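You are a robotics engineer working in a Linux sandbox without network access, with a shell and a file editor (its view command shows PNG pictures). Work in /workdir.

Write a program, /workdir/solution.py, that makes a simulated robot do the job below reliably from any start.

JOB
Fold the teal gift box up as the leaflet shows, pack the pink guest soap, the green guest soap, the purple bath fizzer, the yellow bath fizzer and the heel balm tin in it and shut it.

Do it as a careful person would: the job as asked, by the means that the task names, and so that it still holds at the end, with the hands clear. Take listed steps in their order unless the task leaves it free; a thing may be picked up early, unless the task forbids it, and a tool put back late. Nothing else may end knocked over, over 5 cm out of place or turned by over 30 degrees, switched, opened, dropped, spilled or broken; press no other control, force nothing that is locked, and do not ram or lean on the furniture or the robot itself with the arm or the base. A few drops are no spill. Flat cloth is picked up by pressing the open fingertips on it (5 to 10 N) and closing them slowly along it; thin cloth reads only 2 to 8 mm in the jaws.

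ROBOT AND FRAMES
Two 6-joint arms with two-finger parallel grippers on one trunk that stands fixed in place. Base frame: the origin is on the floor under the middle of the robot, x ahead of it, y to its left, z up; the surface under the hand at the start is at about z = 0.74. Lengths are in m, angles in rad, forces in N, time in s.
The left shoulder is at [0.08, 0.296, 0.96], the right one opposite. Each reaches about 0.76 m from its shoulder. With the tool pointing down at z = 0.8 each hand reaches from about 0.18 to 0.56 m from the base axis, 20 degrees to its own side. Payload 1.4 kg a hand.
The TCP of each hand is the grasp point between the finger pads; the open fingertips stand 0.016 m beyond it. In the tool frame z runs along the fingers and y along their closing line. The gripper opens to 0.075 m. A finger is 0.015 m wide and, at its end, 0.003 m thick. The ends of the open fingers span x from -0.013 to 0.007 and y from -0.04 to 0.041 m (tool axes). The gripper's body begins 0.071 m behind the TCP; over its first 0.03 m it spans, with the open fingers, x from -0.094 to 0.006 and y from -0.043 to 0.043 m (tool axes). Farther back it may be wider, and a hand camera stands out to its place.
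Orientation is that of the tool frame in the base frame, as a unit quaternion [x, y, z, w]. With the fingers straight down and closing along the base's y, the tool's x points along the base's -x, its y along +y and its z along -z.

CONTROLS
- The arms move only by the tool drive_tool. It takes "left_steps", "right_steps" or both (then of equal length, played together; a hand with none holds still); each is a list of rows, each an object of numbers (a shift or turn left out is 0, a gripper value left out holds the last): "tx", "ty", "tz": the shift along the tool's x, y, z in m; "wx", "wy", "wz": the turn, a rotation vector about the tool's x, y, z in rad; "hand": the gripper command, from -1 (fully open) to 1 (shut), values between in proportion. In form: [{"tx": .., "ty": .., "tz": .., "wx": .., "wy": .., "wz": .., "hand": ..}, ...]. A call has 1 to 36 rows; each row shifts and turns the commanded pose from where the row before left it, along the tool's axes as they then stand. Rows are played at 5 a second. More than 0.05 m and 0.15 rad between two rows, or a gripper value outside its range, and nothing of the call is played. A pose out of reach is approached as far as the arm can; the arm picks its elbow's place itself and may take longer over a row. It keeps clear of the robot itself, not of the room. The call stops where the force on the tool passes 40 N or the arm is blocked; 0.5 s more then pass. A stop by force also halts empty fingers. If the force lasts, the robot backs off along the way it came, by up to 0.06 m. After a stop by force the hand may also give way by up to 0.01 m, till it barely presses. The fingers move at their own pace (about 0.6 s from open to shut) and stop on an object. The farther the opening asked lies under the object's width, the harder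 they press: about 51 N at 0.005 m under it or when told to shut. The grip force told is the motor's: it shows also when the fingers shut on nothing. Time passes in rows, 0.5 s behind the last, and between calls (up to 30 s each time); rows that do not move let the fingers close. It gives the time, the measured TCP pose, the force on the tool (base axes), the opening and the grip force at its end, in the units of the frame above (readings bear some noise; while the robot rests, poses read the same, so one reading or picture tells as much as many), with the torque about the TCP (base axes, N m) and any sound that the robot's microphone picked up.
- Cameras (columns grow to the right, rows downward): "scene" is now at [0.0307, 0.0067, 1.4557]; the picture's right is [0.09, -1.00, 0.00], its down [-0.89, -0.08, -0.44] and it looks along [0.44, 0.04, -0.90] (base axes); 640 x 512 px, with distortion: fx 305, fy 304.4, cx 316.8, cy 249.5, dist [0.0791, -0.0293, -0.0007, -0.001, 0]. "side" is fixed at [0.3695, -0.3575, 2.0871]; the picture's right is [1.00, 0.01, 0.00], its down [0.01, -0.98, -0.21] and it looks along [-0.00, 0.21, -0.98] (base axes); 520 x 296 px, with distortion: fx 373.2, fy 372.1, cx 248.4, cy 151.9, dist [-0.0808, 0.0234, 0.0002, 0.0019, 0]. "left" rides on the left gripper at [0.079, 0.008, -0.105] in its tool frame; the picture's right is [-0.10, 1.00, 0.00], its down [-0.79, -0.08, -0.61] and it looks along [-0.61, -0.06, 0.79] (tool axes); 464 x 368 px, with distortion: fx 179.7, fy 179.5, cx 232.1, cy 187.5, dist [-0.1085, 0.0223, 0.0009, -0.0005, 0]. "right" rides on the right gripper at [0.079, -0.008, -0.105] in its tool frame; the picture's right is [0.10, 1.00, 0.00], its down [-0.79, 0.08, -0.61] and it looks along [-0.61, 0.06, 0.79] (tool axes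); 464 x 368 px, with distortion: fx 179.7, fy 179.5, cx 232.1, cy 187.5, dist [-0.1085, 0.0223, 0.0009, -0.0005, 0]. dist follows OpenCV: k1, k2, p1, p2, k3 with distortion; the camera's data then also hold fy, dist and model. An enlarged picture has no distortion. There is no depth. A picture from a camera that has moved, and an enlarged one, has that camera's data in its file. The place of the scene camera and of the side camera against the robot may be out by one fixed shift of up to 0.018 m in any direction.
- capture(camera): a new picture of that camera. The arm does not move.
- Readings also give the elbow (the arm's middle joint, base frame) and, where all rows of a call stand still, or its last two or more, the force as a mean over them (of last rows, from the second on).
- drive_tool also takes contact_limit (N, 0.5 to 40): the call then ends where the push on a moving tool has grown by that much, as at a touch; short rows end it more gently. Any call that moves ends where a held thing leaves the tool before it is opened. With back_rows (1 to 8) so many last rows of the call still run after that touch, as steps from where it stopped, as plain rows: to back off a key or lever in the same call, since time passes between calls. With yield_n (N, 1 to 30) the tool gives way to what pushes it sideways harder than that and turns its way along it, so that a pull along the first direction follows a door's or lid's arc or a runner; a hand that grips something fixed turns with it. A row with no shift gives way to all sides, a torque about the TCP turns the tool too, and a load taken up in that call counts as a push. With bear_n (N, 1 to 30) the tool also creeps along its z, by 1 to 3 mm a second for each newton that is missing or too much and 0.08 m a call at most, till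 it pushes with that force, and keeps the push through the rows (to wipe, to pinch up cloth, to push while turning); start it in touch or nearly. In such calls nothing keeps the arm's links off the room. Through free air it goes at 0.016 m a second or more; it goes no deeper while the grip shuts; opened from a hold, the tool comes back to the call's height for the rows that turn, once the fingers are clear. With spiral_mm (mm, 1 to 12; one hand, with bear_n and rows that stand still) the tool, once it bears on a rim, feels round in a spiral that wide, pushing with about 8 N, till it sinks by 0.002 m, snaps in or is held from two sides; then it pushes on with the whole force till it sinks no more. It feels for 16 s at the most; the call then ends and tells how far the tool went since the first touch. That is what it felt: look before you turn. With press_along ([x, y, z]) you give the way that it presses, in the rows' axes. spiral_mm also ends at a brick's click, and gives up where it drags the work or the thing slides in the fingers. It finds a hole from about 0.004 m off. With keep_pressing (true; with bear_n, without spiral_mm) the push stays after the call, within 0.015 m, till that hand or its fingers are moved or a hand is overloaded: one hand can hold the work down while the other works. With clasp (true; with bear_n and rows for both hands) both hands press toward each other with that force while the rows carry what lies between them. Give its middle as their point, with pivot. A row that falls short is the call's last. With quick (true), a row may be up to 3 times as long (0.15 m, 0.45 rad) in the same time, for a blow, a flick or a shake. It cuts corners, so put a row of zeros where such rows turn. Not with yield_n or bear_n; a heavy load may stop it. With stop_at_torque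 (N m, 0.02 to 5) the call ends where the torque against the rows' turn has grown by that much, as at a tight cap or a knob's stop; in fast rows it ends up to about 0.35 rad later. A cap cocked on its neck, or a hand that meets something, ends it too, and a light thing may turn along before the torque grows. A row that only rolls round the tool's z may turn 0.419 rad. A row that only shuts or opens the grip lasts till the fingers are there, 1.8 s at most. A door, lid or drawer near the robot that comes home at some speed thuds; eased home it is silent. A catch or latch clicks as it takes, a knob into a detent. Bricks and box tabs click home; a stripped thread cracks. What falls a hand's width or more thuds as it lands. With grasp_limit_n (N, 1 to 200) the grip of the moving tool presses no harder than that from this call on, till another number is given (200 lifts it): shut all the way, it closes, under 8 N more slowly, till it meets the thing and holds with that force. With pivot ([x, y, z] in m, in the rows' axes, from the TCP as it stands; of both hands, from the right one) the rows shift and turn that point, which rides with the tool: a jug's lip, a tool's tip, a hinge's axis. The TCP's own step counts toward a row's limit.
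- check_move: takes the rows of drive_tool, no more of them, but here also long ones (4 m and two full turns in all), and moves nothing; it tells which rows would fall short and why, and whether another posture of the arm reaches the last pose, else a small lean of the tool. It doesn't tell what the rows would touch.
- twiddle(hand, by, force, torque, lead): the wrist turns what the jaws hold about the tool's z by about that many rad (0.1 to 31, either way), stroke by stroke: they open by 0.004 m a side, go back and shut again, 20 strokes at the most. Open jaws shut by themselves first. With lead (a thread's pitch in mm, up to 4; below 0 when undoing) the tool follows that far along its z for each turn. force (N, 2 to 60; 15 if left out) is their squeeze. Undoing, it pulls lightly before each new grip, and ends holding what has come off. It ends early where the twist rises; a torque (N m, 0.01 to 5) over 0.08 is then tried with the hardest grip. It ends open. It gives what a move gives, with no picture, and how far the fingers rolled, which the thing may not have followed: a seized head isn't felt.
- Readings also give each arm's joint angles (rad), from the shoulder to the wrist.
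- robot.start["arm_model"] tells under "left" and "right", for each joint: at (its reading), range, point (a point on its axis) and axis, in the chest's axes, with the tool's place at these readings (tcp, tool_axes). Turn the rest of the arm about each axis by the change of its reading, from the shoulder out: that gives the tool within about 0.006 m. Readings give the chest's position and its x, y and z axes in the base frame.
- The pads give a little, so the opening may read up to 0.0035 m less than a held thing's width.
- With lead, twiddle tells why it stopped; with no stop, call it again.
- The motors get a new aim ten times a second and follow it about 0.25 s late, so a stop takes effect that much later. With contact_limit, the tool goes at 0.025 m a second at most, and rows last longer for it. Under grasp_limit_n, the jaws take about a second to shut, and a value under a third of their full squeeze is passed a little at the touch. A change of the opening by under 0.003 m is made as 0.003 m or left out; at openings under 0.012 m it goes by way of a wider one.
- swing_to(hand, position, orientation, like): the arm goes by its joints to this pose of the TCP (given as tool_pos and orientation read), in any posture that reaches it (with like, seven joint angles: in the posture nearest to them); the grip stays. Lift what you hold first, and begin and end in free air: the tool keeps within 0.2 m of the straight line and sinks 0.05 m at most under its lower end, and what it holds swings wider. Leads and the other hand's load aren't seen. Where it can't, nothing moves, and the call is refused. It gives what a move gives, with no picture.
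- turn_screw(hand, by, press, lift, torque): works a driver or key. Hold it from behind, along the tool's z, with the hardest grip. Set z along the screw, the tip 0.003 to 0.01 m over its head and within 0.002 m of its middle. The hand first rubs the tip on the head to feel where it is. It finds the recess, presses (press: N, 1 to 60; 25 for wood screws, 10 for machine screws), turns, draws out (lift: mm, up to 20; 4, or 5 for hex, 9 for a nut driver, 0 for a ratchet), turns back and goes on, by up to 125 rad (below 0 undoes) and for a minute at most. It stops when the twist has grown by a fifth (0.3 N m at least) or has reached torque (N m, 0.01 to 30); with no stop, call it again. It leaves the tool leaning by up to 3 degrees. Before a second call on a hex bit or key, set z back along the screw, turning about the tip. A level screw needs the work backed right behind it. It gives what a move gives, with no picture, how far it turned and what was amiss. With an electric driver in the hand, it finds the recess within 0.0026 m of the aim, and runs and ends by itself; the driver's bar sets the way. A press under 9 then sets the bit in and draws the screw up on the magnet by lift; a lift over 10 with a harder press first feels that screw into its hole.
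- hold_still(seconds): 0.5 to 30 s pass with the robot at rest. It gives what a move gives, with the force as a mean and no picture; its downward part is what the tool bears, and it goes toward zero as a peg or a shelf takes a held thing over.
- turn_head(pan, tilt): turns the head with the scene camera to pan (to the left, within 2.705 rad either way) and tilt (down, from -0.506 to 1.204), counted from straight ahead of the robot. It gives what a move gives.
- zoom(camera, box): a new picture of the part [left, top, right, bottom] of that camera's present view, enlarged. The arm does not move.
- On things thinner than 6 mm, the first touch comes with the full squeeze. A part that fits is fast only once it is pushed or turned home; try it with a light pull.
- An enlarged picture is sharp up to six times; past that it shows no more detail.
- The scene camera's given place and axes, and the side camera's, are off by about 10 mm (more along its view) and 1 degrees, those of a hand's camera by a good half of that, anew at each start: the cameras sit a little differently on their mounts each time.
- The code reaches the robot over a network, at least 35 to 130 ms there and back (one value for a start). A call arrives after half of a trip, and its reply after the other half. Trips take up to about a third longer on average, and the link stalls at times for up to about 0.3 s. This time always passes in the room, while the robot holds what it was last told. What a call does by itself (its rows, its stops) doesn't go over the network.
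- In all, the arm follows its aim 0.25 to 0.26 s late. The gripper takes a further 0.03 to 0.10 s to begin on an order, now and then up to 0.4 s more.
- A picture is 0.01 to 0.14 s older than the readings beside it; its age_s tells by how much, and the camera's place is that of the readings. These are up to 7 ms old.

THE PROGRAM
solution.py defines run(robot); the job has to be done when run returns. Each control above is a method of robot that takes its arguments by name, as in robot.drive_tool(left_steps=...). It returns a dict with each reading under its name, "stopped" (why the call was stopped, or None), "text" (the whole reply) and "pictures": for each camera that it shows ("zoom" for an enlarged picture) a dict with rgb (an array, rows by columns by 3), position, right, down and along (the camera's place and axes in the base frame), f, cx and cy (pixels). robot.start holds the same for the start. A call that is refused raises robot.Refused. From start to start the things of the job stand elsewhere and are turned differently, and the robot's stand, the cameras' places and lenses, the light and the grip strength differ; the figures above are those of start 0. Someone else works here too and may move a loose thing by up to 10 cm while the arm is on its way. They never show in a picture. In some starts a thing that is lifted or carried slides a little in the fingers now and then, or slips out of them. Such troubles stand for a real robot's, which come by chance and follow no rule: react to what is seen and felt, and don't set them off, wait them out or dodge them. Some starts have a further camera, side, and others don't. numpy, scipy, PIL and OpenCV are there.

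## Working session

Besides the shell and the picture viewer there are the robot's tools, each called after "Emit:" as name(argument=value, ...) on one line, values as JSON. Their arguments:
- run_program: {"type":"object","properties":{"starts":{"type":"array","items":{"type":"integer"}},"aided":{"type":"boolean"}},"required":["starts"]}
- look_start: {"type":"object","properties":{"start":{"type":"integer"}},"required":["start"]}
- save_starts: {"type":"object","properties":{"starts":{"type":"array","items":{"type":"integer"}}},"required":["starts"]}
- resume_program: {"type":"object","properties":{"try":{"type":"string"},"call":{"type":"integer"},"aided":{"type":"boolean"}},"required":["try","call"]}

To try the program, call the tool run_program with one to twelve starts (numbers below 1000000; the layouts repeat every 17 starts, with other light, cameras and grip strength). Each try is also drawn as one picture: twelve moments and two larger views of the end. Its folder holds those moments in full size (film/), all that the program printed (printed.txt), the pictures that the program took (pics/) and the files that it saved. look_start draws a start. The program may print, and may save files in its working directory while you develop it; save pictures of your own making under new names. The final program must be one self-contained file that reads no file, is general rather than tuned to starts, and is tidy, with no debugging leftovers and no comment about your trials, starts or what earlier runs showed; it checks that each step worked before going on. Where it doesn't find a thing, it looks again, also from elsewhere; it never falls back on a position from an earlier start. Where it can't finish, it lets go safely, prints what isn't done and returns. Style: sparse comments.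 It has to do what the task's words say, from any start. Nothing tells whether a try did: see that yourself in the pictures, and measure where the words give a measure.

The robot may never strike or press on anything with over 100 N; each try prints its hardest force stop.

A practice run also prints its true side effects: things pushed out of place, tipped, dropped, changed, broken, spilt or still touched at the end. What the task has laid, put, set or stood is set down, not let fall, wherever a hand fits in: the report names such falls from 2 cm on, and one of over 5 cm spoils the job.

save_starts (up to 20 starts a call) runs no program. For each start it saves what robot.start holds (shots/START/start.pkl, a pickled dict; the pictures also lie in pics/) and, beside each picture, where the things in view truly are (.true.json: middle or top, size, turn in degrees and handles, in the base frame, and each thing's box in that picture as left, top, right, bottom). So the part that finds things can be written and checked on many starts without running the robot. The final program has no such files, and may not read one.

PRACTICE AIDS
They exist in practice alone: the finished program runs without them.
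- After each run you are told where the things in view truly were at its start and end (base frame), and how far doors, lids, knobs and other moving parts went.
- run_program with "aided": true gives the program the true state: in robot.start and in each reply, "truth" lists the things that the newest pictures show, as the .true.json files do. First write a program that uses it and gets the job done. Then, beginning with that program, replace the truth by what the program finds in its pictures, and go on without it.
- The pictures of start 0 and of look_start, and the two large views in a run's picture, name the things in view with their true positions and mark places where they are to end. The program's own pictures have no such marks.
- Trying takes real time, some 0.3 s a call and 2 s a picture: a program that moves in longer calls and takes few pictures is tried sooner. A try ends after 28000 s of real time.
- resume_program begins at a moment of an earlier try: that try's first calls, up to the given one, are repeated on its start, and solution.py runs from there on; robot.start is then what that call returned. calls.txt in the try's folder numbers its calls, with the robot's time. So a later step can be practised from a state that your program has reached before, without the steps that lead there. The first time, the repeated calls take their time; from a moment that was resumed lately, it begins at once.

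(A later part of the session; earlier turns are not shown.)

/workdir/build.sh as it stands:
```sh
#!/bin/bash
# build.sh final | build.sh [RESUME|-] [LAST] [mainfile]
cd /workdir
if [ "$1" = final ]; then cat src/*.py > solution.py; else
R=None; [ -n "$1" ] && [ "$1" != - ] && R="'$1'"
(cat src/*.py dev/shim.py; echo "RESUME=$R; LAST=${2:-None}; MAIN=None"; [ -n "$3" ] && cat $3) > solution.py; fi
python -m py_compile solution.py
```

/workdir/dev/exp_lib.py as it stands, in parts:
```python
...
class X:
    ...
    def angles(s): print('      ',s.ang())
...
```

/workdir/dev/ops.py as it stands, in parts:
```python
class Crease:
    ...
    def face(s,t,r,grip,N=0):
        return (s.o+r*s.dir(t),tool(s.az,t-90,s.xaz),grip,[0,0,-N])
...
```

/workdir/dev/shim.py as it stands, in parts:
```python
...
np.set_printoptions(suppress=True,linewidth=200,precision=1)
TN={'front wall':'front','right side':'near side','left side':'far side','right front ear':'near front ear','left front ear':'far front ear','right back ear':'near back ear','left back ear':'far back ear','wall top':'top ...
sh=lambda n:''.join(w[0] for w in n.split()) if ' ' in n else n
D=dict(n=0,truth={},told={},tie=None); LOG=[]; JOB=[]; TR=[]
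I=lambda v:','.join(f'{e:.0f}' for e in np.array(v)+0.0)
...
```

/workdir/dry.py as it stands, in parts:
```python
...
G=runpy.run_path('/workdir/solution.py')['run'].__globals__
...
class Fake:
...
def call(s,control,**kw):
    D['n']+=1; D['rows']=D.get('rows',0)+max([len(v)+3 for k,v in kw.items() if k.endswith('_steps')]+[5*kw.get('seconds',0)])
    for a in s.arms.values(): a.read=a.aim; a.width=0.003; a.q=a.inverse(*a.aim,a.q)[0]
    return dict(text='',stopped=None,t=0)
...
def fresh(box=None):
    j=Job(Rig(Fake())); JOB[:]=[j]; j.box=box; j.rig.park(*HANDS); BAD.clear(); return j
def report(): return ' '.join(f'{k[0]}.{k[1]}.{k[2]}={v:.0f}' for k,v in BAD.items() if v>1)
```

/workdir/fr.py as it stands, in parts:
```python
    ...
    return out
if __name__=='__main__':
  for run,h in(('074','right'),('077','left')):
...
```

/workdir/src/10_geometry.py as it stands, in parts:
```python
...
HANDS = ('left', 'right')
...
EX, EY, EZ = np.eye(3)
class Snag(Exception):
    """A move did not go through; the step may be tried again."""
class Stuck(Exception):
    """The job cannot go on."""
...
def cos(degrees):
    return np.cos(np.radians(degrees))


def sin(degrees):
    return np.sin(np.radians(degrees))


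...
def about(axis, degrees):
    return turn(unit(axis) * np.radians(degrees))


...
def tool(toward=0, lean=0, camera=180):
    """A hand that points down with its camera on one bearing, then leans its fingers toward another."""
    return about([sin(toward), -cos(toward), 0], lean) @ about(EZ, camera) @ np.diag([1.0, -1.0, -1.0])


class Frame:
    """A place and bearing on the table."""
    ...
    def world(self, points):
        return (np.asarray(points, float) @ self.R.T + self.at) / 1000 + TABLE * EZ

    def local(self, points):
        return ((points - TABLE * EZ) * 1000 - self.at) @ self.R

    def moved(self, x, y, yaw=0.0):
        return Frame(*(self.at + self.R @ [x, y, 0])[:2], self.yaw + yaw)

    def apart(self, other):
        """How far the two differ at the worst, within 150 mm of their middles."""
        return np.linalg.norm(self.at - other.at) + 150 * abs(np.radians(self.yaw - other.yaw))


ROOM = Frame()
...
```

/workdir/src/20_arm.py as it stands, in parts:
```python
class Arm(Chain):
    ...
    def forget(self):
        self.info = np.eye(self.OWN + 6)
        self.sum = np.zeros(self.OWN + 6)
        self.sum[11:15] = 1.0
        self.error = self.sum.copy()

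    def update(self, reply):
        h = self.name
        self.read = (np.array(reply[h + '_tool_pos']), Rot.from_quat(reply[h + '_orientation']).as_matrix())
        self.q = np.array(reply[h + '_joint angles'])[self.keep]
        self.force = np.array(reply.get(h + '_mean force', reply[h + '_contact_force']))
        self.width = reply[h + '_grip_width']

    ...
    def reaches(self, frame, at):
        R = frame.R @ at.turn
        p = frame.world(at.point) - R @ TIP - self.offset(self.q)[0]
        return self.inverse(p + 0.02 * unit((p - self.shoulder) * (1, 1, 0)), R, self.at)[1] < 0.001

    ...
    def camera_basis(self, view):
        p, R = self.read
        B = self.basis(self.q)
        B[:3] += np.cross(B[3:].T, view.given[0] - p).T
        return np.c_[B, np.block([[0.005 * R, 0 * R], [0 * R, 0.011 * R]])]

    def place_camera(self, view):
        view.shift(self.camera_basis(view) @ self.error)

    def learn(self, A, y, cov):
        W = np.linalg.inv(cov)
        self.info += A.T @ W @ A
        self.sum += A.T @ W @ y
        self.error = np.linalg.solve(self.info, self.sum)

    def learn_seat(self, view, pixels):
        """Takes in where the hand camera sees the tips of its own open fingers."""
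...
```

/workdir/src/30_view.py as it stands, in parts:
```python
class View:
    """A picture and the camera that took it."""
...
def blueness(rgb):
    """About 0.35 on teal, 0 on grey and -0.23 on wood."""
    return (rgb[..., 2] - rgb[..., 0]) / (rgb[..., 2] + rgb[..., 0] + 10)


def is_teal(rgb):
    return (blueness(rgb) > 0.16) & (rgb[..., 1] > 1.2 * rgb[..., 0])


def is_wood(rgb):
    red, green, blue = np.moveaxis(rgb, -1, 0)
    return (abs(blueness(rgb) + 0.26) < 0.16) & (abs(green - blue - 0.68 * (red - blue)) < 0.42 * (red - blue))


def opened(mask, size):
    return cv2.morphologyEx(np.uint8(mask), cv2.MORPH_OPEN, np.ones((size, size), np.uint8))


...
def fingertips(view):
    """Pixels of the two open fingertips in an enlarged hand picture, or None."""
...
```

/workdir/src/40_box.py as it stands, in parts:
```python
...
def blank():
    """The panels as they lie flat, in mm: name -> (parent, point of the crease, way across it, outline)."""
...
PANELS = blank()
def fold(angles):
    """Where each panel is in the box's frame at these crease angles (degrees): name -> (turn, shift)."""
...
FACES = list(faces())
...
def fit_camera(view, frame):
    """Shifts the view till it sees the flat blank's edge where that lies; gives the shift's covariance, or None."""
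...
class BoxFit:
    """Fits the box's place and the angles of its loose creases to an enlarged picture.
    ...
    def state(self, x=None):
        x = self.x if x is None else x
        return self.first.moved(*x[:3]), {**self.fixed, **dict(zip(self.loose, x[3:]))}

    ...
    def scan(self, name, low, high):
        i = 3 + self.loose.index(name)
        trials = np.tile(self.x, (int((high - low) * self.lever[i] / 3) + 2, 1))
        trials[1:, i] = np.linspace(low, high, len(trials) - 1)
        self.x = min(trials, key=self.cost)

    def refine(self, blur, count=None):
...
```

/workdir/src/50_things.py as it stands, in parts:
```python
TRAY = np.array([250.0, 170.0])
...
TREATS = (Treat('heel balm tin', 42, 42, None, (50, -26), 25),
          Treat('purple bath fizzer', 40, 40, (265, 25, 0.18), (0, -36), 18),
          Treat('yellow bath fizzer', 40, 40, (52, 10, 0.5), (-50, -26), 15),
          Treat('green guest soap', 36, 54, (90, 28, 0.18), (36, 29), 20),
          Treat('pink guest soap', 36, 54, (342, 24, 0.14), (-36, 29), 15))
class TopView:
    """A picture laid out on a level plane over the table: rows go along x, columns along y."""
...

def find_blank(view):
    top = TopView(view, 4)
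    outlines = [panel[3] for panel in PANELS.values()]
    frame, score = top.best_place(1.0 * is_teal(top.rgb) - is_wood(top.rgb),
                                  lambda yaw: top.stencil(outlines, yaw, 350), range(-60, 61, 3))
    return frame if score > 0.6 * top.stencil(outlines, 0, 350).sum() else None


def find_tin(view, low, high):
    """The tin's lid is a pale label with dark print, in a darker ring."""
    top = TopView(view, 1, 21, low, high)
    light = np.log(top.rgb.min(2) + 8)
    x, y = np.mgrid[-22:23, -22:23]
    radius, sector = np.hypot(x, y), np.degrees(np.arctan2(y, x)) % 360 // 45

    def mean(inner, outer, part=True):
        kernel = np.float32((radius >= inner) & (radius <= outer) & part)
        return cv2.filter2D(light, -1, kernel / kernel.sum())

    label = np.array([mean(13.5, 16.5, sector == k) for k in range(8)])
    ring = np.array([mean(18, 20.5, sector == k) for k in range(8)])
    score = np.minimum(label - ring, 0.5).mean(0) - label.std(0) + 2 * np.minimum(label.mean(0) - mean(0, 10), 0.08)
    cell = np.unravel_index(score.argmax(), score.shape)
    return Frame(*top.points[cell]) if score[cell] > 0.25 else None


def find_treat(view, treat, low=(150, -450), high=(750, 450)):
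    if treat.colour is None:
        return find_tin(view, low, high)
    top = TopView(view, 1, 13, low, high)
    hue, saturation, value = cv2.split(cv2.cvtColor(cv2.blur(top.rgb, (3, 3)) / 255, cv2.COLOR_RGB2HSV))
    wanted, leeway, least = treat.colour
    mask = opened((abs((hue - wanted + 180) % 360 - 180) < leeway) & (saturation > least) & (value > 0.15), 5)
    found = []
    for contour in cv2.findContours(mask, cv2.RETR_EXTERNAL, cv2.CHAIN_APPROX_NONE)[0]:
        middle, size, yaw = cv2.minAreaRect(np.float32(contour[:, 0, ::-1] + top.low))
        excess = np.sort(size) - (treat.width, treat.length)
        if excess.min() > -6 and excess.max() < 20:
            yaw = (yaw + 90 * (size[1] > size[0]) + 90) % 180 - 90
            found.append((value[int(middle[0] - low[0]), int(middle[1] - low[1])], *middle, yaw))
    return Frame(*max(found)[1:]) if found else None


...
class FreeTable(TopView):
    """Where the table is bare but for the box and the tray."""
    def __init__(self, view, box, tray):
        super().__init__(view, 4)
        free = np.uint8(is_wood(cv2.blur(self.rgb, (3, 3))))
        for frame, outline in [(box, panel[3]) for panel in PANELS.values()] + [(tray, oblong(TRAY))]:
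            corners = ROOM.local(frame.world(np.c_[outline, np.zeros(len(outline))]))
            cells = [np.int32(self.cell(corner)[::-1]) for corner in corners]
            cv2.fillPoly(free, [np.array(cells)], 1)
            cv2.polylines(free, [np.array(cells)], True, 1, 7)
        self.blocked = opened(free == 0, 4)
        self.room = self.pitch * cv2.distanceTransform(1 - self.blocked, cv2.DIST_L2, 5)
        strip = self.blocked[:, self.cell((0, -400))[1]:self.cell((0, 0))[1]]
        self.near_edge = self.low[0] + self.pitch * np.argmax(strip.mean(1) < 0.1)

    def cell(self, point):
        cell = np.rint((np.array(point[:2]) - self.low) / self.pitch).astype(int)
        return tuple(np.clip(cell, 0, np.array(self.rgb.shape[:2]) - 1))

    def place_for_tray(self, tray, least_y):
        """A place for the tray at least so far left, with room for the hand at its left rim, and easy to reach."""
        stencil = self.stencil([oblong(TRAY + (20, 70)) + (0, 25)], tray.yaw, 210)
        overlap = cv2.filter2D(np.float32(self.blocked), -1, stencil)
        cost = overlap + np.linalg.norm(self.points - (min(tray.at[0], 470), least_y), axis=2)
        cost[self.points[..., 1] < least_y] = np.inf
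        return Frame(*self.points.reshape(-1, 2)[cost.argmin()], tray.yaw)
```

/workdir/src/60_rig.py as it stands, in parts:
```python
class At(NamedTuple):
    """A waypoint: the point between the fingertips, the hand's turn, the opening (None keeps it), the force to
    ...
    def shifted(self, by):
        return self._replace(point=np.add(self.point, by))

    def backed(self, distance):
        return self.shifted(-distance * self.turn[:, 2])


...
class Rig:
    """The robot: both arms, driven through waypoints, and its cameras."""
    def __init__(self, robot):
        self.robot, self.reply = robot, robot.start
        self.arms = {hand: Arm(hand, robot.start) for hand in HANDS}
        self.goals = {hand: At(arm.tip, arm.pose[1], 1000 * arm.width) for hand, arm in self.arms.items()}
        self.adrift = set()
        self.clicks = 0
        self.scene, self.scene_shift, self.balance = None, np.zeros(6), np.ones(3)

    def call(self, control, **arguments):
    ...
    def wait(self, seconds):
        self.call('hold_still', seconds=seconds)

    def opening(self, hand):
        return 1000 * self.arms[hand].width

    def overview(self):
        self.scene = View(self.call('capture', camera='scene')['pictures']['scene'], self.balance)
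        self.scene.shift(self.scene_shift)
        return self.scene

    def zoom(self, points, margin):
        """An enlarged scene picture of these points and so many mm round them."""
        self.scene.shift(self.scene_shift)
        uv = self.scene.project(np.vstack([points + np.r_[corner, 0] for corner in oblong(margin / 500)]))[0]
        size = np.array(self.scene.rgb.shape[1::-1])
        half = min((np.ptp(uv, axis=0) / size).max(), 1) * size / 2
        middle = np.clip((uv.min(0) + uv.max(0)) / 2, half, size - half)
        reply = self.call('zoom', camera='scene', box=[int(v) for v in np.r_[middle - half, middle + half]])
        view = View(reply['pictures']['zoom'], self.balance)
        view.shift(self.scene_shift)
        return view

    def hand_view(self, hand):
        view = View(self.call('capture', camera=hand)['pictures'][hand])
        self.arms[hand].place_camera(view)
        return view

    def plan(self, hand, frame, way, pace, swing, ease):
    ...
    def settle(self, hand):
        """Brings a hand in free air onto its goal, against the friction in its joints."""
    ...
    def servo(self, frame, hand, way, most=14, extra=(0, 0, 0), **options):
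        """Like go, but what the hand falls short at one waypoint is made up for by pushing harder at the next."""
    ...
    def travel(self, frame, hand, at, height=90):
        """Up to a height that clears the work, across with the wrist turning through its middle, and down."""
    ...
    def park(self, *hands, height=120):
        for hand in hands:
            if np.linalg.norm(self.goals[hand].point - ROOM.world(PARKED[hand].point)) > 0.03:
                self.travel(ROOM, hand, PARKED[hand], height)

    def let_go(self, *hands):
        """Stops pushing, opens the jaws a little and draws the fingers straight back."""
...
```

```bash
cd /workdir && ls; ls runs | tail -12; ls runs/085_start1; cat t9.py; cat runs/085_start1/trace.txt | cut -c1-200 | head -30
```

```text
__pycache__
build.sh
coll.py
dev
dry.py
ex.sh
fr.py
hist.py
lg.py
mk.sh
mont.py
ov.py
pics
runs
shots
solution.py
src
start0
t1.py
t2.py
t3.py
t4.py
t5.py
t6.py
t7.py
t8.py
t9.py
top.py
tr.py
079_start0
080_start0
081_start0
082_start0
083_start0
084_start0
085_start1
085_start12
085_start3
085_start5
085_start8
085_start9
calls.txt
film
film.png
log.pkl
mark_42.pkl
pics
printed.txt
solution.py
trace.txt
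import pickle,sys,time,glob,json
exec(''.join(open(f).read() for f in sorted(glob.glob('src/[1-7]*.py'))).replace("    return Frame(*top.points[cell]) if","    m=score.copy(); m[np.linalg.norm(top.points-top.points[cell],axis=2)<15]=-9; print(f'({score[cell]:.2f} {m.max():.2f})',end='')\n    return Frame(*top.points[cell]) if"))
np.set_printoptions(precision=0,suppress=True,linewidth=200); ims=[]
for d in sorted(glob.glob('runs/085_start*')):
    L=pickle.load(open(d+'/log.pkl','rb')); T={t['name']:t for e in L for t in e['r'].get('truth') or []}
    e=L[-2]; v=View(e['r']['pictures']['zoom'],e['bal']); v.shift(e['fix']); B=Frame(*e['box']); b=T['teal gift box']; TB=Frame(b['centre'][0]*1000,b['centre'][1]*1000,b['yaw']-180)
    o=View(L[-3]['r']['pictures']['scene'],e['bal']); o.shift(e['fix'])
    err=lambda F,t:F and np.r_[(F.at-ROOM.local(B.world(TB.local(np.array(t['centre'])))))[:2],(F.yaw-B.yaw+TB.yaw-t['yaw'])%180-90]
    t0=time.time(); Fs=[find_treat(v,t) for t in TREATS]; print(d[9:],*[err(F,T[t.name]) for F,t in zip(Fs,TREATS)],end=' ')
    tray=find_tray(v,np.mean([F.at[:2] for F in Fs if F],0)); print('tray',tray.at,tray.yaw,'soap tray' in T and err(tray,T['soap tray']),f'{time.time()-t0:.1f}s',end=' ')
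    ft=FreeTable(o,B,tray); G=ft.place_for_tray(tray,120); print(ft.near_edge,G.at)
    im=ft.rgb[...,::-1].astype('u1').copy(); im[ft.blocked>0]//=3; cv2.polylines(im,[np.int32([ft.cell(c)[::-1] for c in ROOM.local(G.world(np.c_[oblong(TRAY),[0]*4]))])],True,(0,0,255)); ims.append(im)
    h=[e for e in L if e['name']=='capture' and e['kw']['camera']=='left'][-1]; st=pickle.load(open(f'shots/{d[14:]}/start.pkl','rb')); a=Arm('left',st); a.update(L[h['n']-2]['r']); a.error=L[-1]['err']['left']; w=View(h['r']['pictures']['left']); a.place_camera(w)
    print('   hand',*[err(find_treat(w,t,F.at[:2]-130,F.at[:2]+130),T[t.name]) for t,F in zip(TREATS,Fs)])
cv2.imwrite('/tmp/m.png',cv2.resize(np.vstack([np.hstack(ims[:3]),np.hstack(ims[3:6])]),None,fx=1.4,fy=1.4))
#1 find_box  l 301,349,200 e=1,-1,0 F=4,0,1 w=29.7/0 [427,-320,-2 t0]  
#2 find_box  r 303,-580,194 e=3,0,4 F=-1,1,-0 w=30.5/0  
#3 find_box turn_head   
#4 find_box capture   
#5 find_box zoom   
   fit 433,-319,-2 moved[-6.9  2.3  0.8] err[0. 0. 0.] mis=0.014 d=0.3 
#6 calibrate  l -60,269,122 e=-1,1,2 F=-1,2,-1 w=75.0/0  
#7 calibrate zoom   
   learn [-9.6 15.8 -5.  13.6] [-0.   0.1  0.  -0.1]
#8 calibrate capture   
   learn [ 2.3 -1.   4.9 -0.7 -3.3 -0.8] [-0.  -0.  -0.1 -0.  -0.  -0. ]
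#9 calibrate  l -135,265,67 e=-2,0,-3 F=-0,-1,-1 w=0.0/41  
#10 calibrate capture   
   learn [-2.9 -1.6 -1.5  0.2 -0.2  0.1] [-0.8 -0.6 -1.1  0.1 -0.2 -0. ]
#11 calibrate  l -3,259,73 e=0,-1,3 F=-6,4,-0 w=0.0/42  
#12 calibrate capture   
   learn [-0.7  1.3 -0.9  0.1  0.1 -0.1] [-0.2  0.2 -0.2  0.   0.  -0.1]
#13 calibrate  l -72,174,67 e=-2,-3,-3 F=3,-2,-1 w=0.0/42  
#14 calibrate capture   
   learn [-2.   2.3  0.1  0.4  0.3 -0.1] [-0.7  0.8 -0.2  0.1  0.1 -0. ]
#15 calibrate  l -96,203,66 e=-0,2,-4 F=0,-2,-1 w=0.0/41  
#16 calibrate capture   
#17 calibrate  l -50,338,71 e=1,0,1 F=-3,2,-0 w=0.0/41  
#18 calibrate capture   
   learn [ 1.4 -0.1  1.6 -0.  -0.2  0.1] [ 0.9  0.1  1.2 -0.  -0.1  0. ]
#19 calibrate  l -160,664,197 e=-2,1,-3 F=-1,-0,-0 w=30.0/0  
#20 look zoom   
   fit 433,-319,-2 moved[0. 0. 0.] err[0. 0. 0.] mis=0.000 d=0.2 
#21 calibrate  r -67,68,131 e=-2,1,1 F=-1,-1,0 w=74.8/0  
#22 calibrate zoom   
```

```bash
cd /workdir && sed -n 36,57p dev/exp_lib.py; sed -n 90,148p dev/exp_lib.py
```

```text
        a=s.arm[h]
        I=lambda v:','.join(f'{e:.0f}' for e in v+0.0)
        print(f"#{s.n} {tag} {h[0]} {I(s.B(a.tip))} e={I(s.bR.T@(a.tip-s.goal[h][0])*1000)} F={I(s.bR.T@a.force)} w={a.width*1000:.1f}/{s.r[h+"_grasp_force"]:.0f}",s.ang(),s.extra(s.r)[:170])
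    def rows(s,h,way,v,w):
        a=s.arm[h]; p,R=s.goal[h]; out=[]; q=a.q; bad={}
        f=a.__dict__.get('push',np.zeros(3)); off=a.__dict__.get('off',0)
        for P,Q,*g in way:
            G=a.__dict__.get('grip',75); a.grip=g[0] if g and g[0] is not None else G
            rv=rotvec(R.T@Q); F=s.bR@g[1] if len(g)>1 else np.zeros(3); O=g[2]/1000 if len(g)>2 else 0
            n=max(1,int(np.ceil(max(np.linalg.norm(P-p)/v,np.linalg.norm(rv)/w,np.linalg.norm(F-f)/3)-1e-6)))
            for k in range(1,n+1):
                Rk=R@turn(rv*k/n); pk=p+(P-p)*k/n
                aim,q,miss=a.aim_for(pk-Rk@TIP,Rk,q,f+(F-f)*k/n,TIP+[0,off+(O-off)*k/n,0])
                if miss>bad.get('miss',(1e-3,))[0]: bad['miss']=(round(float(miss),4),np.round(s.B(pk)),q)
                hl=a.hull(a.inverse(*aim,q)[0]); o=s.arm['left' if h=='right' else 'right']
                gp=gap_to_trunk(hl),gap_between(hl,o.hull(o.inverse(*o.aim,o.q)[0]))
                if min(gp)<bad.get('gap',(0.002,))[0]: bad['gap']=(round(float(min(gp)),3),'trunk' if gp[0]<gp[1] else 'arm',np.round(s.B(pk)))
                out.append((aim,g[0] if g and (not s.smooth or g[0] is None) else G+(g[0]-G)*k/n if g else None))
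            p,R,f,off=P,Q,F,O; a.push=F; a.off=O
        s.goal[h]=(p,R)
        for k,b in bad.items(): print('  !!',s.n,k,h,*b)
        return out
    def sync(s):
        b=s.truth['']; s.bp=np.array([*b['centre'][:2],TABLE]); s.bR=rot([0,0,1],D2(b['yaw']-180))
    def th(s,n): return s.truth[{v:k for k,v in SH.items()}[n]]['now']
    def zoom(s,P,size=0.3,cam='scene'):
        v=View(s.cam if cam=='scene' else s.side)
        if cam=='scene': v.shift(s.scene_fix)
        u,w=v.project(P)[0][0]; half=size/2*v.f/((P-v.p)@v.R[:,2])
        H,W=v.rgb.shape[:2]; hv=half*H/W
        u=np.clip(u,half,W-half); w=np.clip(w,hv,H-hv)
        r=s.call('zoom',camera=cam,box=[int(u-half),int(w-hv),int(u+half),int(w+hv)])
        v=View(r['pictures']['zoom'])
        if cam=='scene': v.shift(s.scene_fix)
        s.log[-1]['fix']=v.moved
        return v
    def hand(s,h):
        v=View(s.call('capture',camera=h)['pictures'][h]); s.arm[h].place_camera(v); s.log[-1]['fix']=v.moved; return v
    def head(s,pan,tilt):
        s.call('turn_head',pan=pan,tilt=tilt)
        s.cam=s.call('capture',camera='scene')['pictures']['scene']
    def angles(s): print('      ',s.ang())
    def ang(s):
        r=s.log[-1]['r']
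        T={t['name'].replace('teal gift box','').strip():t for t in r.get('truth') or []}
        b=T.get('')
        return (f"[{b['centre'][0]*1000:.0f} {b['centre'][1]*1000:.0f} {b['yaw']%360-180:.0f} t{b['tilt']}] " if b else '')+s.changed(T)
    def changed(s,T):
        old=s.__dict__.setdefault('told',{}); new={SH[k]:t['now'] for k,t in sorted(T.items()) if 'now' in t and abs(t['now']-old.get(SH[k],0))>1.5}
        old.update(new); return ' '.join(f'{k}={v:.0f}' for k,v in new.items())
    def look(s,P=(0,0,20),size=0.4):
        s.sync(); v=s.zoom(s.W(P),size); s.sync(); s.angles(); return v
    def calibrate(x):
        x.go(world=True,left=[([0.3,0.35,0.95],DOWN)],right=[([0.3,-0.58,0.93],tool(0,0,135))],tag=None)
        x.head(-0.3,1.05)
        P,N=outline(); P=P@x.bR.T+x.bp+[0,0,0.003]; N=N@x.bR.T
        x.scene_fix=flatfit(x.zoom(x.W([0,-60,0]),0.7),P,N,(40,25,12,6,3,3))[0]
        poses=dict(right=[([0,-100,120],tool(0,0,200),75),([-60,-200,70],tool(0,25,250),0),([80,-200,70],tool(0,0,110),0),([90,-20,70],tool(90,20,200),0),([-80,0,60],tool(0,30,270),0),([0,90,70],tool(90,30,270),0),([40,0,70],tool(180,10,150),0)],
                   left=[([0,100,100],tool(-45,10,135),75),([-80,90,70],tool(0,25,90),0),([60,90,70],tool(-90,30,180),0),([0,0,70],tool(-60,35,200),0),([-30,20,70],tool(-50,30,60),0),([0,170,70],tool(0,0,200),0)])
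        for h in ('right','left'):
            a=x.arm[h]
            for k,ps in enumerate(poses[h]):
                x.go(**{h:[ps,ps]},tag=None)
                if k==0:
                    v=View(x.call('zoom',camera=h,box=[140,115,324,235])['pictures']['zoom'])
                    t=fingertips(v); a.learn_seat(v,t); print(t.ravel(),a.error[-6:])
                v=x.hand(h); pre=v.moved.copy()
                y,cov,n,res=flatfit(v,P,N)
                a.learn(a.camera_basis(v),y,cov+np.diag([0.0007**2]*3+[0.003**2]*3))
                print(h,n,round(res,2),(y-pre)[:3]*1000,np.degrees(y-pre)[3:])
            if h=='right': x.go(right=[([-30,-250,150],tool(0,0,180))],tag=None)
        x.mark('cal')
def run(robot):
    if RESUME:
        x=X.__new__(X); x.__dict__.update(pickle.load(open('/workdir/runs/'+RESUME,'rb'))); x.robot=robot; x.log=[]
        for h in HANDS:
            a=Arm.__new__(Arm); a.__dict__.update(x.arm[h]); x.arm[h]=a
    else: x=X(robot)
    try: main(x)
    except SystemExit: print('ABORT')
    finally: pickle.dump(x.log,open('log.pkl','wb'))
```

```bash
cd /workdir && for r in 063 067 068 071 072 074 079 081 082 083; do echo "=== $r"; python - <<EOF
s=open('runs/${r}_start0/solution.py').read()
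i=s.rfind('RESUME=')
print(s[i:i+2200])
EOF
done
```

```text
=== 063
RESUME='053_start0/mark_sides.pkl'
DRY=dict(inner=21,top=0,front=38)
def main(x):
    c=Crease(x,'inner',(0,139.4),90,49,180,most=46); x.look(c.o,0.3); c.lift(); print(*c.out,x.ang())
    x.go(right=[([0,150,100],tool(0,0,180),30)])
    for sx,sy in((1,1),(-1,1),(1,-1),(-1,-1)): ear(x,sx,sy,top=150,hold=4)
    x.look(); x.mark('ears')
    roll_over(x)
    x.look(); x.mark('rolled')

=== 067
RESUME='053_start0/mark_sides.pkl'
DRY=dict(inner=21,top=0,front=38)
def main(x):
    c=Crease(x,'inner',(0,139.4),90,49,180,most=46); x.look(c.o,0.3); c.lift(); print(*c.out,x.ang())
    x.go(right=[([0,150,100],tool(0,0,180),30)])
    for sx,sy in((1,1),(-1,1),(1,-1),(-1,-1)): ear(x,sx,sy,top=152,hold=4)
    x.look(); x.mark('ears')

=== 068
RESUME='067_start0/mark_ears.pkl'
DRY=dict(inner=21,top=0,front=32)
def main(x):
    roll_over(x)
    x.look(); x.mark('rolled')

=== 071
RESUME='068_start0/mark_half.pkl'
DRY=dict(inner=21,top=0,front=32)
def main(x):
    T=lambda l:rot([1,0,0],-D2(l))@tool(0,28,180); R=T(0); x.strict=False
    x.go(left=[([-10,70,17],T(-4),0,[0,0,-3])]*3+[([-10,Y,17],T(l),0) for Y,l in((72,1),(74,5),(76,8),(77,7),(78,3),(78,0),(78,0))],v=3,opts=dict(grasp_limit_n=200),tag='squeeze')
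    for l in(-5,4,-6,0): x.go(left=[([-10,78,16],T(l),0,[0,0,-3])]*3,tag=f'rock{l}'); print(x.th('front'),x.th('top'),x.th('inner'))
    x.mark('home')
    x.go(left=[([-10,78,16],R,13)]*4,tag='ease')
    x.go(left=[([-10,78,16],R,30)]*5,tag='open')

=== 072
RESUME='071_start0/mark_home.pkl'
DRY=dict()
def main(x):
    R=tool(0,28,180); x.strict=True
    x.go(left=[([-10,78,16],R,30)]*4+[([-10,78,90],R,30),([-60,400,150],tool(0,0,150),30)],tag='open')
    unpress(x); x.look([0,60,20],0.3)
    R=tool(0,0,255)
    x.go(right=[([0,76,90],R,0),([0,76,62],R,0),([0,76,62],R,0)],w=0.145)
    servo(x,'right',[([0,76,59],R,0,np.zeros(3),0)]*2+[([0,76,55],R,0,np.array([0,0,-N]),0) for N in(6,15,22,28,33)],cap=35,v=4)
    print(x.th('front'),x.th('top'),x.th('inner'))
    x.go(right=[([0,76,56],R,0),([0,76,90],R,0)],tag='off')
    print(x.th('front'),x.th('top'),x.th('inner'))
    x.mark('seated')

=== 074
RESUME='072_start0/mark_seated.pkl'
DRY=dict()
def main(x):
    carry(x,(0.385,-0.17),10)
    x.go(right=[([90,-150,100],tool(0,0,180))],w=0.145)
    Crease(x,'wingF',(87.3,-225),0,42.9,90,most=55).fold()
    Crease(x,'wingN',(-87.3,-225),180,42.9,90,most=44,back=-12).fold(tt=130)
    Crease(x,'flap',(0,-285.5),-90,45.5,180,most=55).fold()
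    x.go(right=[([0,-330,150],tool(0,0,180))])
    x.look([0,-200,20],0.4)
    x.mark('wings')

=== 079
RESUME='077_start0/mark_packed.pkl'
DRY=dict(flap=101,wingF=76)
def main(x):
    resync(x,'left'); resync(x,'right')
    x.look([0,-200,20],0.4)
    c=Crease(x,'flap',(-25,-285.5),-90,45.5,180,most=55); c.flatten(); print(*c.out)
    x.look([0,-150,20],0.4)
    if x.th('flap')<96: return
    nudge(x,-1); nudge(x,1)
    x.mark('flat')
    raise_lid(x)
    x.mark('raised')
    shut_lid(x)

=== 081
RESUME='074_start0/mark_wings.pkl'
DRY=dict(flap=60,wingF=76)
def main(x):
    if x.robot.start['t']>0:
        x.n=203
        for h,a in x.arm.items(): a.update(x.robot.start); a.aim=a.read; x.goal[h]=(a.tip,a.pose[1])
    x.look([0,-200,20],0.5)
    x.go(right=[([0,-305,80],tool(0,0,180),50),([-30,-280,150],tool(0,0,180),50)])
    resync(x,'left'); resync(x,'right')
    carry(x,(0.385,-0.085),0); nudge(x,1); x.go(right=[([-30,-280,150],tool(0,0,180),50)])
    pack(x)
    x.mark('packed')
    raise_lid(x)
    sweep(x)
    x.mark('half')
    tuck(x)

=== 082
RESUME='081_start0/mark_packed.pkl'
DRY=dict(flap=60,wingF=76,lid=55)
def main(x):
    x.look([0,-200,20],0.4)
    c=Crease(x,'wingF',(87.3,-225),0,42.9,270,most=55); c.flatten(); print(*c.out)
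    raise_lid(x)
    x.mark('raised')
    sweep(x)
    x.look([0,20,70],0.33)
    x.mark('half')
    if x.th('lid')>48: tuck(x)

=== 083
RESUME='082_start0/mark_half.pkl'
DRY=dict(flap=60,wingF=76,lid=55)
def main(x):
    tuck(x)
```

```bash
cd /workdir && python - <<'EOF'
import re
def sub(f,a,b):
    s=open(f).read(); assert s.count(a)==1,(f,a,s.count(a)); open(f,'w').write(s.replace(a,b))
f='src/50_things.py'
sub(f,'''def find_blank(view):
    top = TopView(view, 4)
    outlines = [panel[3] for panel in PANELS.values()]
''','''def spot_box(view, angles):
    top = TopView(view, 4)
    outlines = [(np.array(PANELS[name][3]) @ R.T[:2] + t)[:, :2] for name, (R, t) in fold(angles).items()]
''')
sub(f,'''def find_tin(view, low, high):''','''def find_tin(view, low, high, least):''')
sub(f,'''score[cell] > 0.25 else None''','''score[cell] > least else None''')
sub(f,'''def find_treat(view, treat, low=(150, -450), high=(750, 450)):
    if treat.colour is None:
        return find_tin(view, low, high)
    top = TopView(view, 1, 13, low, high)
''','''def find_treat(view, treat, near, reach):
    """Where the treat lies, if that is within reach of the given place; its bearing is that of its length."""
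    if treat.colour is None:
        return find_tin(view, near - reach - 22, near + reach + 22, 0.42 if reach > 30 else 0.25)
    low = near - reach - 35
    top = TopView(view, 1, 13, low, near + reach + 35)
''')
sub(f,'''        free = np.uint8(is_wood(cv2.blur(self.rgb, (3, 3))))
''','''        smooth = cv2.blur(self.rgb, (3, 3))
        covered = np.zeros(smooth.shape[:2], np.uint8)
''')
sub(f,'''            cv2.fillPoly(free, [np.array(cells)], 1)
            cv2.polylines(free, [np.array(cells)], True, 1, 7)
        self.blocked = opened(free == 0, 4)
''','''            cv2.fillPoly(covered, [np.array(cells)], 1)
            cv2.polylines(covered, [np.array(cells)], True, 1, 7)
        self.blocked = opened(~(is_wood(smooth) & (blueness(smooth) < -0.17)) & (covered == 0), 4)
''')
sub(f,'''        strip = self.blocked[:, self.cell((0, -400))[1]:self.cell((0, 0))[1]]
        self.near_edge = self.low[0] + self.pitch * np.argmax(strip.mean(1) < 0.1)
''','''        (row, first), (_, last) = self.cell((400, -330)), self.cell((400, 0))
        off_table = np.flatnonzero(self.blocked[:row, first:last].mean(1) > 0.3)
        self.near_edge = self.low[0] + self.pitch * max(off_table, default=0)
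''')
f='src/60_rig.py'
sub(f,'''        self.scene, self.scene_shift, self.balance = None, np.zeros(6), np.ones(3)
''','''        self.scene, self.scene_shift = None, np.zeros(6)
        self.balance = {camera: np.ones(3) for camera in HANDS + ('scene',)}
''')
sub(f,"['pictures']['scene'], self.balance)","['pictures']['scene'], self.balance['scene'])")
sub(f,"View(reply['pictures']['zoom'], self.balance)","View(reply['pictures']['zoom'], self.balance['scene'])")
sub(f,'''        view = View(self.call('capture', camera=hand)['pictures'][hand])
        self.arms[hand].place_camera(view)
        return view
''','''        self.wait(0.5)
        view = View(self.call('capture', camera=hand)['pictures'][hand], self.balance[hand])
        self.arms[hand].place_camera(view)
        return view

    def balance_on_box(self, camera, view):
        """Takes a camera's colour cast out, going by the box's teal."""
        teal = view.rgb[is_teal(view.rgb)]
        if len(teal) > 2000:
            teal = np.median(teal, axis=0)
            self.balance[camera] = self.balance[camera] * (0.47, 1, 1) * teal[1] / teal
''')
EOF
cat > src/70_bench.py <<'EOF'


SIGHTS = {'right': [((370, -250, 130), tool(0, 0, 200)), ((310, -370, 70), tool(0, 25, 250)),
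                    ((440, -370, 70), tool(0, 0, 110)), ((420, -180, 70), tool(90, 20, 200)),
                    ((310, -170, 60), tool(0, 30, 270)), ((460, -200, 60), tool(0, 0, 270)),
                    ((380, -70, 70), tool(90, 30, 270)), ((400, -170, 70), tool(180, 10, 150))],
          'left': [((385, -100, 120), tool(-45, 10, 135)), ((310, -50, 70), tool(0, 25, 90)),
                   ((440, -60, 70), tool(-90, 30, 180)), ((370, -140, 70), tool(-60, 35, 200)),
                   ((395, 20, 70), tool(0, 0, 150)), ((345, -115, 70), tool(-50, 30, 60))]}


class Bench:
    """What is known of the table, and the looking that keeps it up to date."""

    def __init__(self, rig):
        self.rig = rig
        self.box, self.angles, self.loose = None, dict.fromkeys(PANELS, 0.0), set()
        self.tray, self.table, self.spots = None, None, {}
        self.origin = np.zeros(2)
        self.holding = set()

    def find_box(self):
        """Finds the flat blank and, by its known shape, corrects the scene camera's place and colours."""
        rig = self.rig
        rig.park(*HANDS)
        for pan, tilt in ((-0.2, 1.05), (-0.5, 0.95), (0.2, 0.95)):
            rig.call('turn_head', pan=pan, tilt=tilt)
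            self.box = spot_box(rig.overview(), self.angles)
            if self.box:
                rig.balance_on_box('scene', rig.scene)
                view = rig.zoom(self.corners(), 50)
                self.fit(view)
                if fit_camera(view, self.box) is not None:
                    rig.scene_shift = view.moved
                    return
        raise Stuck('the flat teal box is not in sight')

    def calibrate(self, hand):
        """Learns where the hand truly is from what its camera sees of its own fingers and of the flat blank."""
        rig, arm = self.rig, self.rig.arms[hand]
        for _ in range(3):
            box, sightings, tips = self.box, 0, []
            arm.forget()
            for i, (point, R) in enumerate(SIGHTS[hand]):
                rig.travel(ROOM, hand, At(point, R, 75 if i < 3 else 0), 60)
                view = rig.hand_view(hand)
                rig.balance_on_box(hand, view)
                spread = fit_camera(view, box)
                if spread is not None:
                    arm.learn(arm.camera_basis(view), view.moved, spread + np.diag(np.repeat([0.0007, 0.003], 3)) ** 2)
                    sightings += 1
                if i < 3:
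                    view = View(rig.call('zoom', camera=hand, box=[140, 115, 324, 235])['pictures']['zoom'])
                    tips += [pair for pair in [fingertips(view)] if pair is not None]
                if i == 2 and tips:
                    arm.learn_seat(view, np.median(tips, axis=0))
            offset = 1000 * arm.offset(arm.q)[0][:2]
            rig.park(hand)
            self.look()
            if tips and sightings >= 4 and self.box.apart(box) < 3:
                self.origin += offset / len(HANDS)
                return
        raise Stuck(f'the {hand} hand cannot get its bearings on the box')

    def before_robot(self, x, y, yaw):
        """A frame at this place as the arms reckon it."""
        return Frame(*self.origin + (x, y), yaw)

    def corners(self):
        placed = fold(self.angles)
        return self.box.world(np.vstack([corners @ placed[name][0].T + placed[name][1] for name, corners, *_ in FACES]))

    def clearance(self):
        return self.box.local(self.corners())[:, 2].max() + 35

    def fit(self, view, ranges=(), doubt=np.inf):
        fit = BoxFit(view, self.box, self.angles, sorted(self.loose))
        fit.refine(16, 3)
        fit.refine(8, 3)
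        for blur in (4, 2):
            for span in ranges:
                fit.scan(*span)
            fit.refine(blur)
        worst = max([4 * fit.doubt['x'], 4 * fit.doubt['y']] + [fit.doubt[name] for name, *_ in ranges[:1]])
        if fit.misfit() > 0.02 or worst > doubt:
            return False
        self.box, self.angles = fit.state()
        return True

    def look(self, *ranges):
        """Finds the box anew, searching each crease named in ranges between two angles. Where that fails, the
        hands that hold nothing get out of the way for a wider look."""
        rig = self.rig
        self.loose |= {name for name, *_ in ranges}
        if self.fit(rig.zoom(self.corners(), 35), ranges, 3):
            return
        rig.park(*(hand for hand in HANDS if hand not in self.holding), height=self.clearance())
        if self.fit(rig.zoom(self.corners(), 60), ranges):
            return
        ranges += tuple((name, self.angles[name] - 45, self.angles[name] + 45) for name in PANELS if name in self.loose)
        for self.box in (self.box, spot_box(rig.overview(), self.angles) or self.box):
            if self.fit(rig.zoom(self.corners(), 100), ranges):
                return
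        raise Stuck('the box cannot be made out')

    def find_treats(self, near, reach):
        self.rig.park('left', height=95)
        view = self.rig.zoom(ROOM.world([np.r_[near, 0]]), reach)
        for treat in TREATS:
            self.spots[treat] = find_treat(view, treat, near, reach) or self.search(treat)

    def search(self, treat):
        """Looks for a treat all over the table, then down into the box and round it with the left hand."""
        rig = self.rig
        for near in np.array([(x, y) for y in (80, -180, 340, -440) for x in (330, 580)]):
            spot = find_treat(rig.zoom(ROOM.world([np.r_[near, 0]]), 170), treat, near, 140)
            if spot:
                return spot
        for near in (self.box.at[:2] + (0, 40), np.array([400, 60]), np.array([400, 220])):
            rig.travel(ROOM, 'left', At(np.r_[near, 130], tool(-30, 20, 150), 75), 130)
            spot = find_treat(rig.hand_view('left'), treat, near, 130)
            rig.park('left')
            if spot:
                return spot
        raise Stuck(f'the {treat.name} is not in sight')

    def find_tray(self, near):
        self.rig.park('left', height=95)
        for shift in ((0, 0), (0, -100), (0, 100), (100, 0), (-100, 0)):
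            self.tray = find_tray(self.rig.zoom(ROOM.world([np.r_[near + shift, 0]]), 240), near + shift)
            if self.tray:
                return
        raise Stuck('the tray is not in sight')

    def go(self, **arguments):
        self.rig.go(self.box, **arguments)

    def approach(self, hand, at, gap=60, height=None):
        """Brings a hand along its fingers to a waypoint in free air, after a glance that the box is still there."""
        rig, hover = self.rig, at.backed(gap)
        rig.travel(self.box, hand, hover, height or self.clearance())
        if BoxFit(rig.zoom(self.corners(), 35), self.box, self.angles).misfit() > 0.02:
            self.look()
            rig.travel(self.box, hand, hover, height or self.clearance())
        if gap:
            self.go(**{hand: [at.backed(15), at]})
        rig.settle(hand)

    def release(self):
        self.rig.let_go(*HANDS)
        self.holding = set()

    def persist(self, trouble, done, attempt, *ranges, tries=4):
        """Repeats an attempt, and a look at what came of it, till the thing is done."""
        for _ in range(tries):
            if done():
                return
            try:
                attempt()
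            except Snag:
                self.release()
            self.look(*ranges)
        if trouble and not done():
            raise Stuck(trouble)
EOF
cat > src/75_crease.py <<'EOF'


class Crease(NamedTuple):
    """A panel that the right hand bends up from the table: a point of its crease, the bearing and length of the
    panel from there, the bearing of the hand's camera, and how far the hand can roll and lean back."""
    name: str
    hinge: tuple
    bearing: float
    length: float
    camera: float
    roll: float = 55
    back: float = -10

    def along(self, angle):
        return np.array([cos(self.bearing) * cos(angle), sin(self.bearing) * cos(angle), sin(angle)])

    def hand(self, roll):
        return tool(self.bearing, roll, self.camera)

    def astride(self, roll, span, jaws, inside, press=0, share=0, pull=0):
        """One finger pressing on the card so far inside the crease, the other a span away with a share of the load."""
        R, across = self.hand(roll), span * self.along(roll)
        foot = np.r_[self.hinge, 4 + 2.5 * sin(max(roll, 0))] - inside * self.along(0)
        return At(foot + across / 2, R, jaws, -press * EZ - pull * self.along(0), (share - 1) * R[:, 1] @ across / 2)

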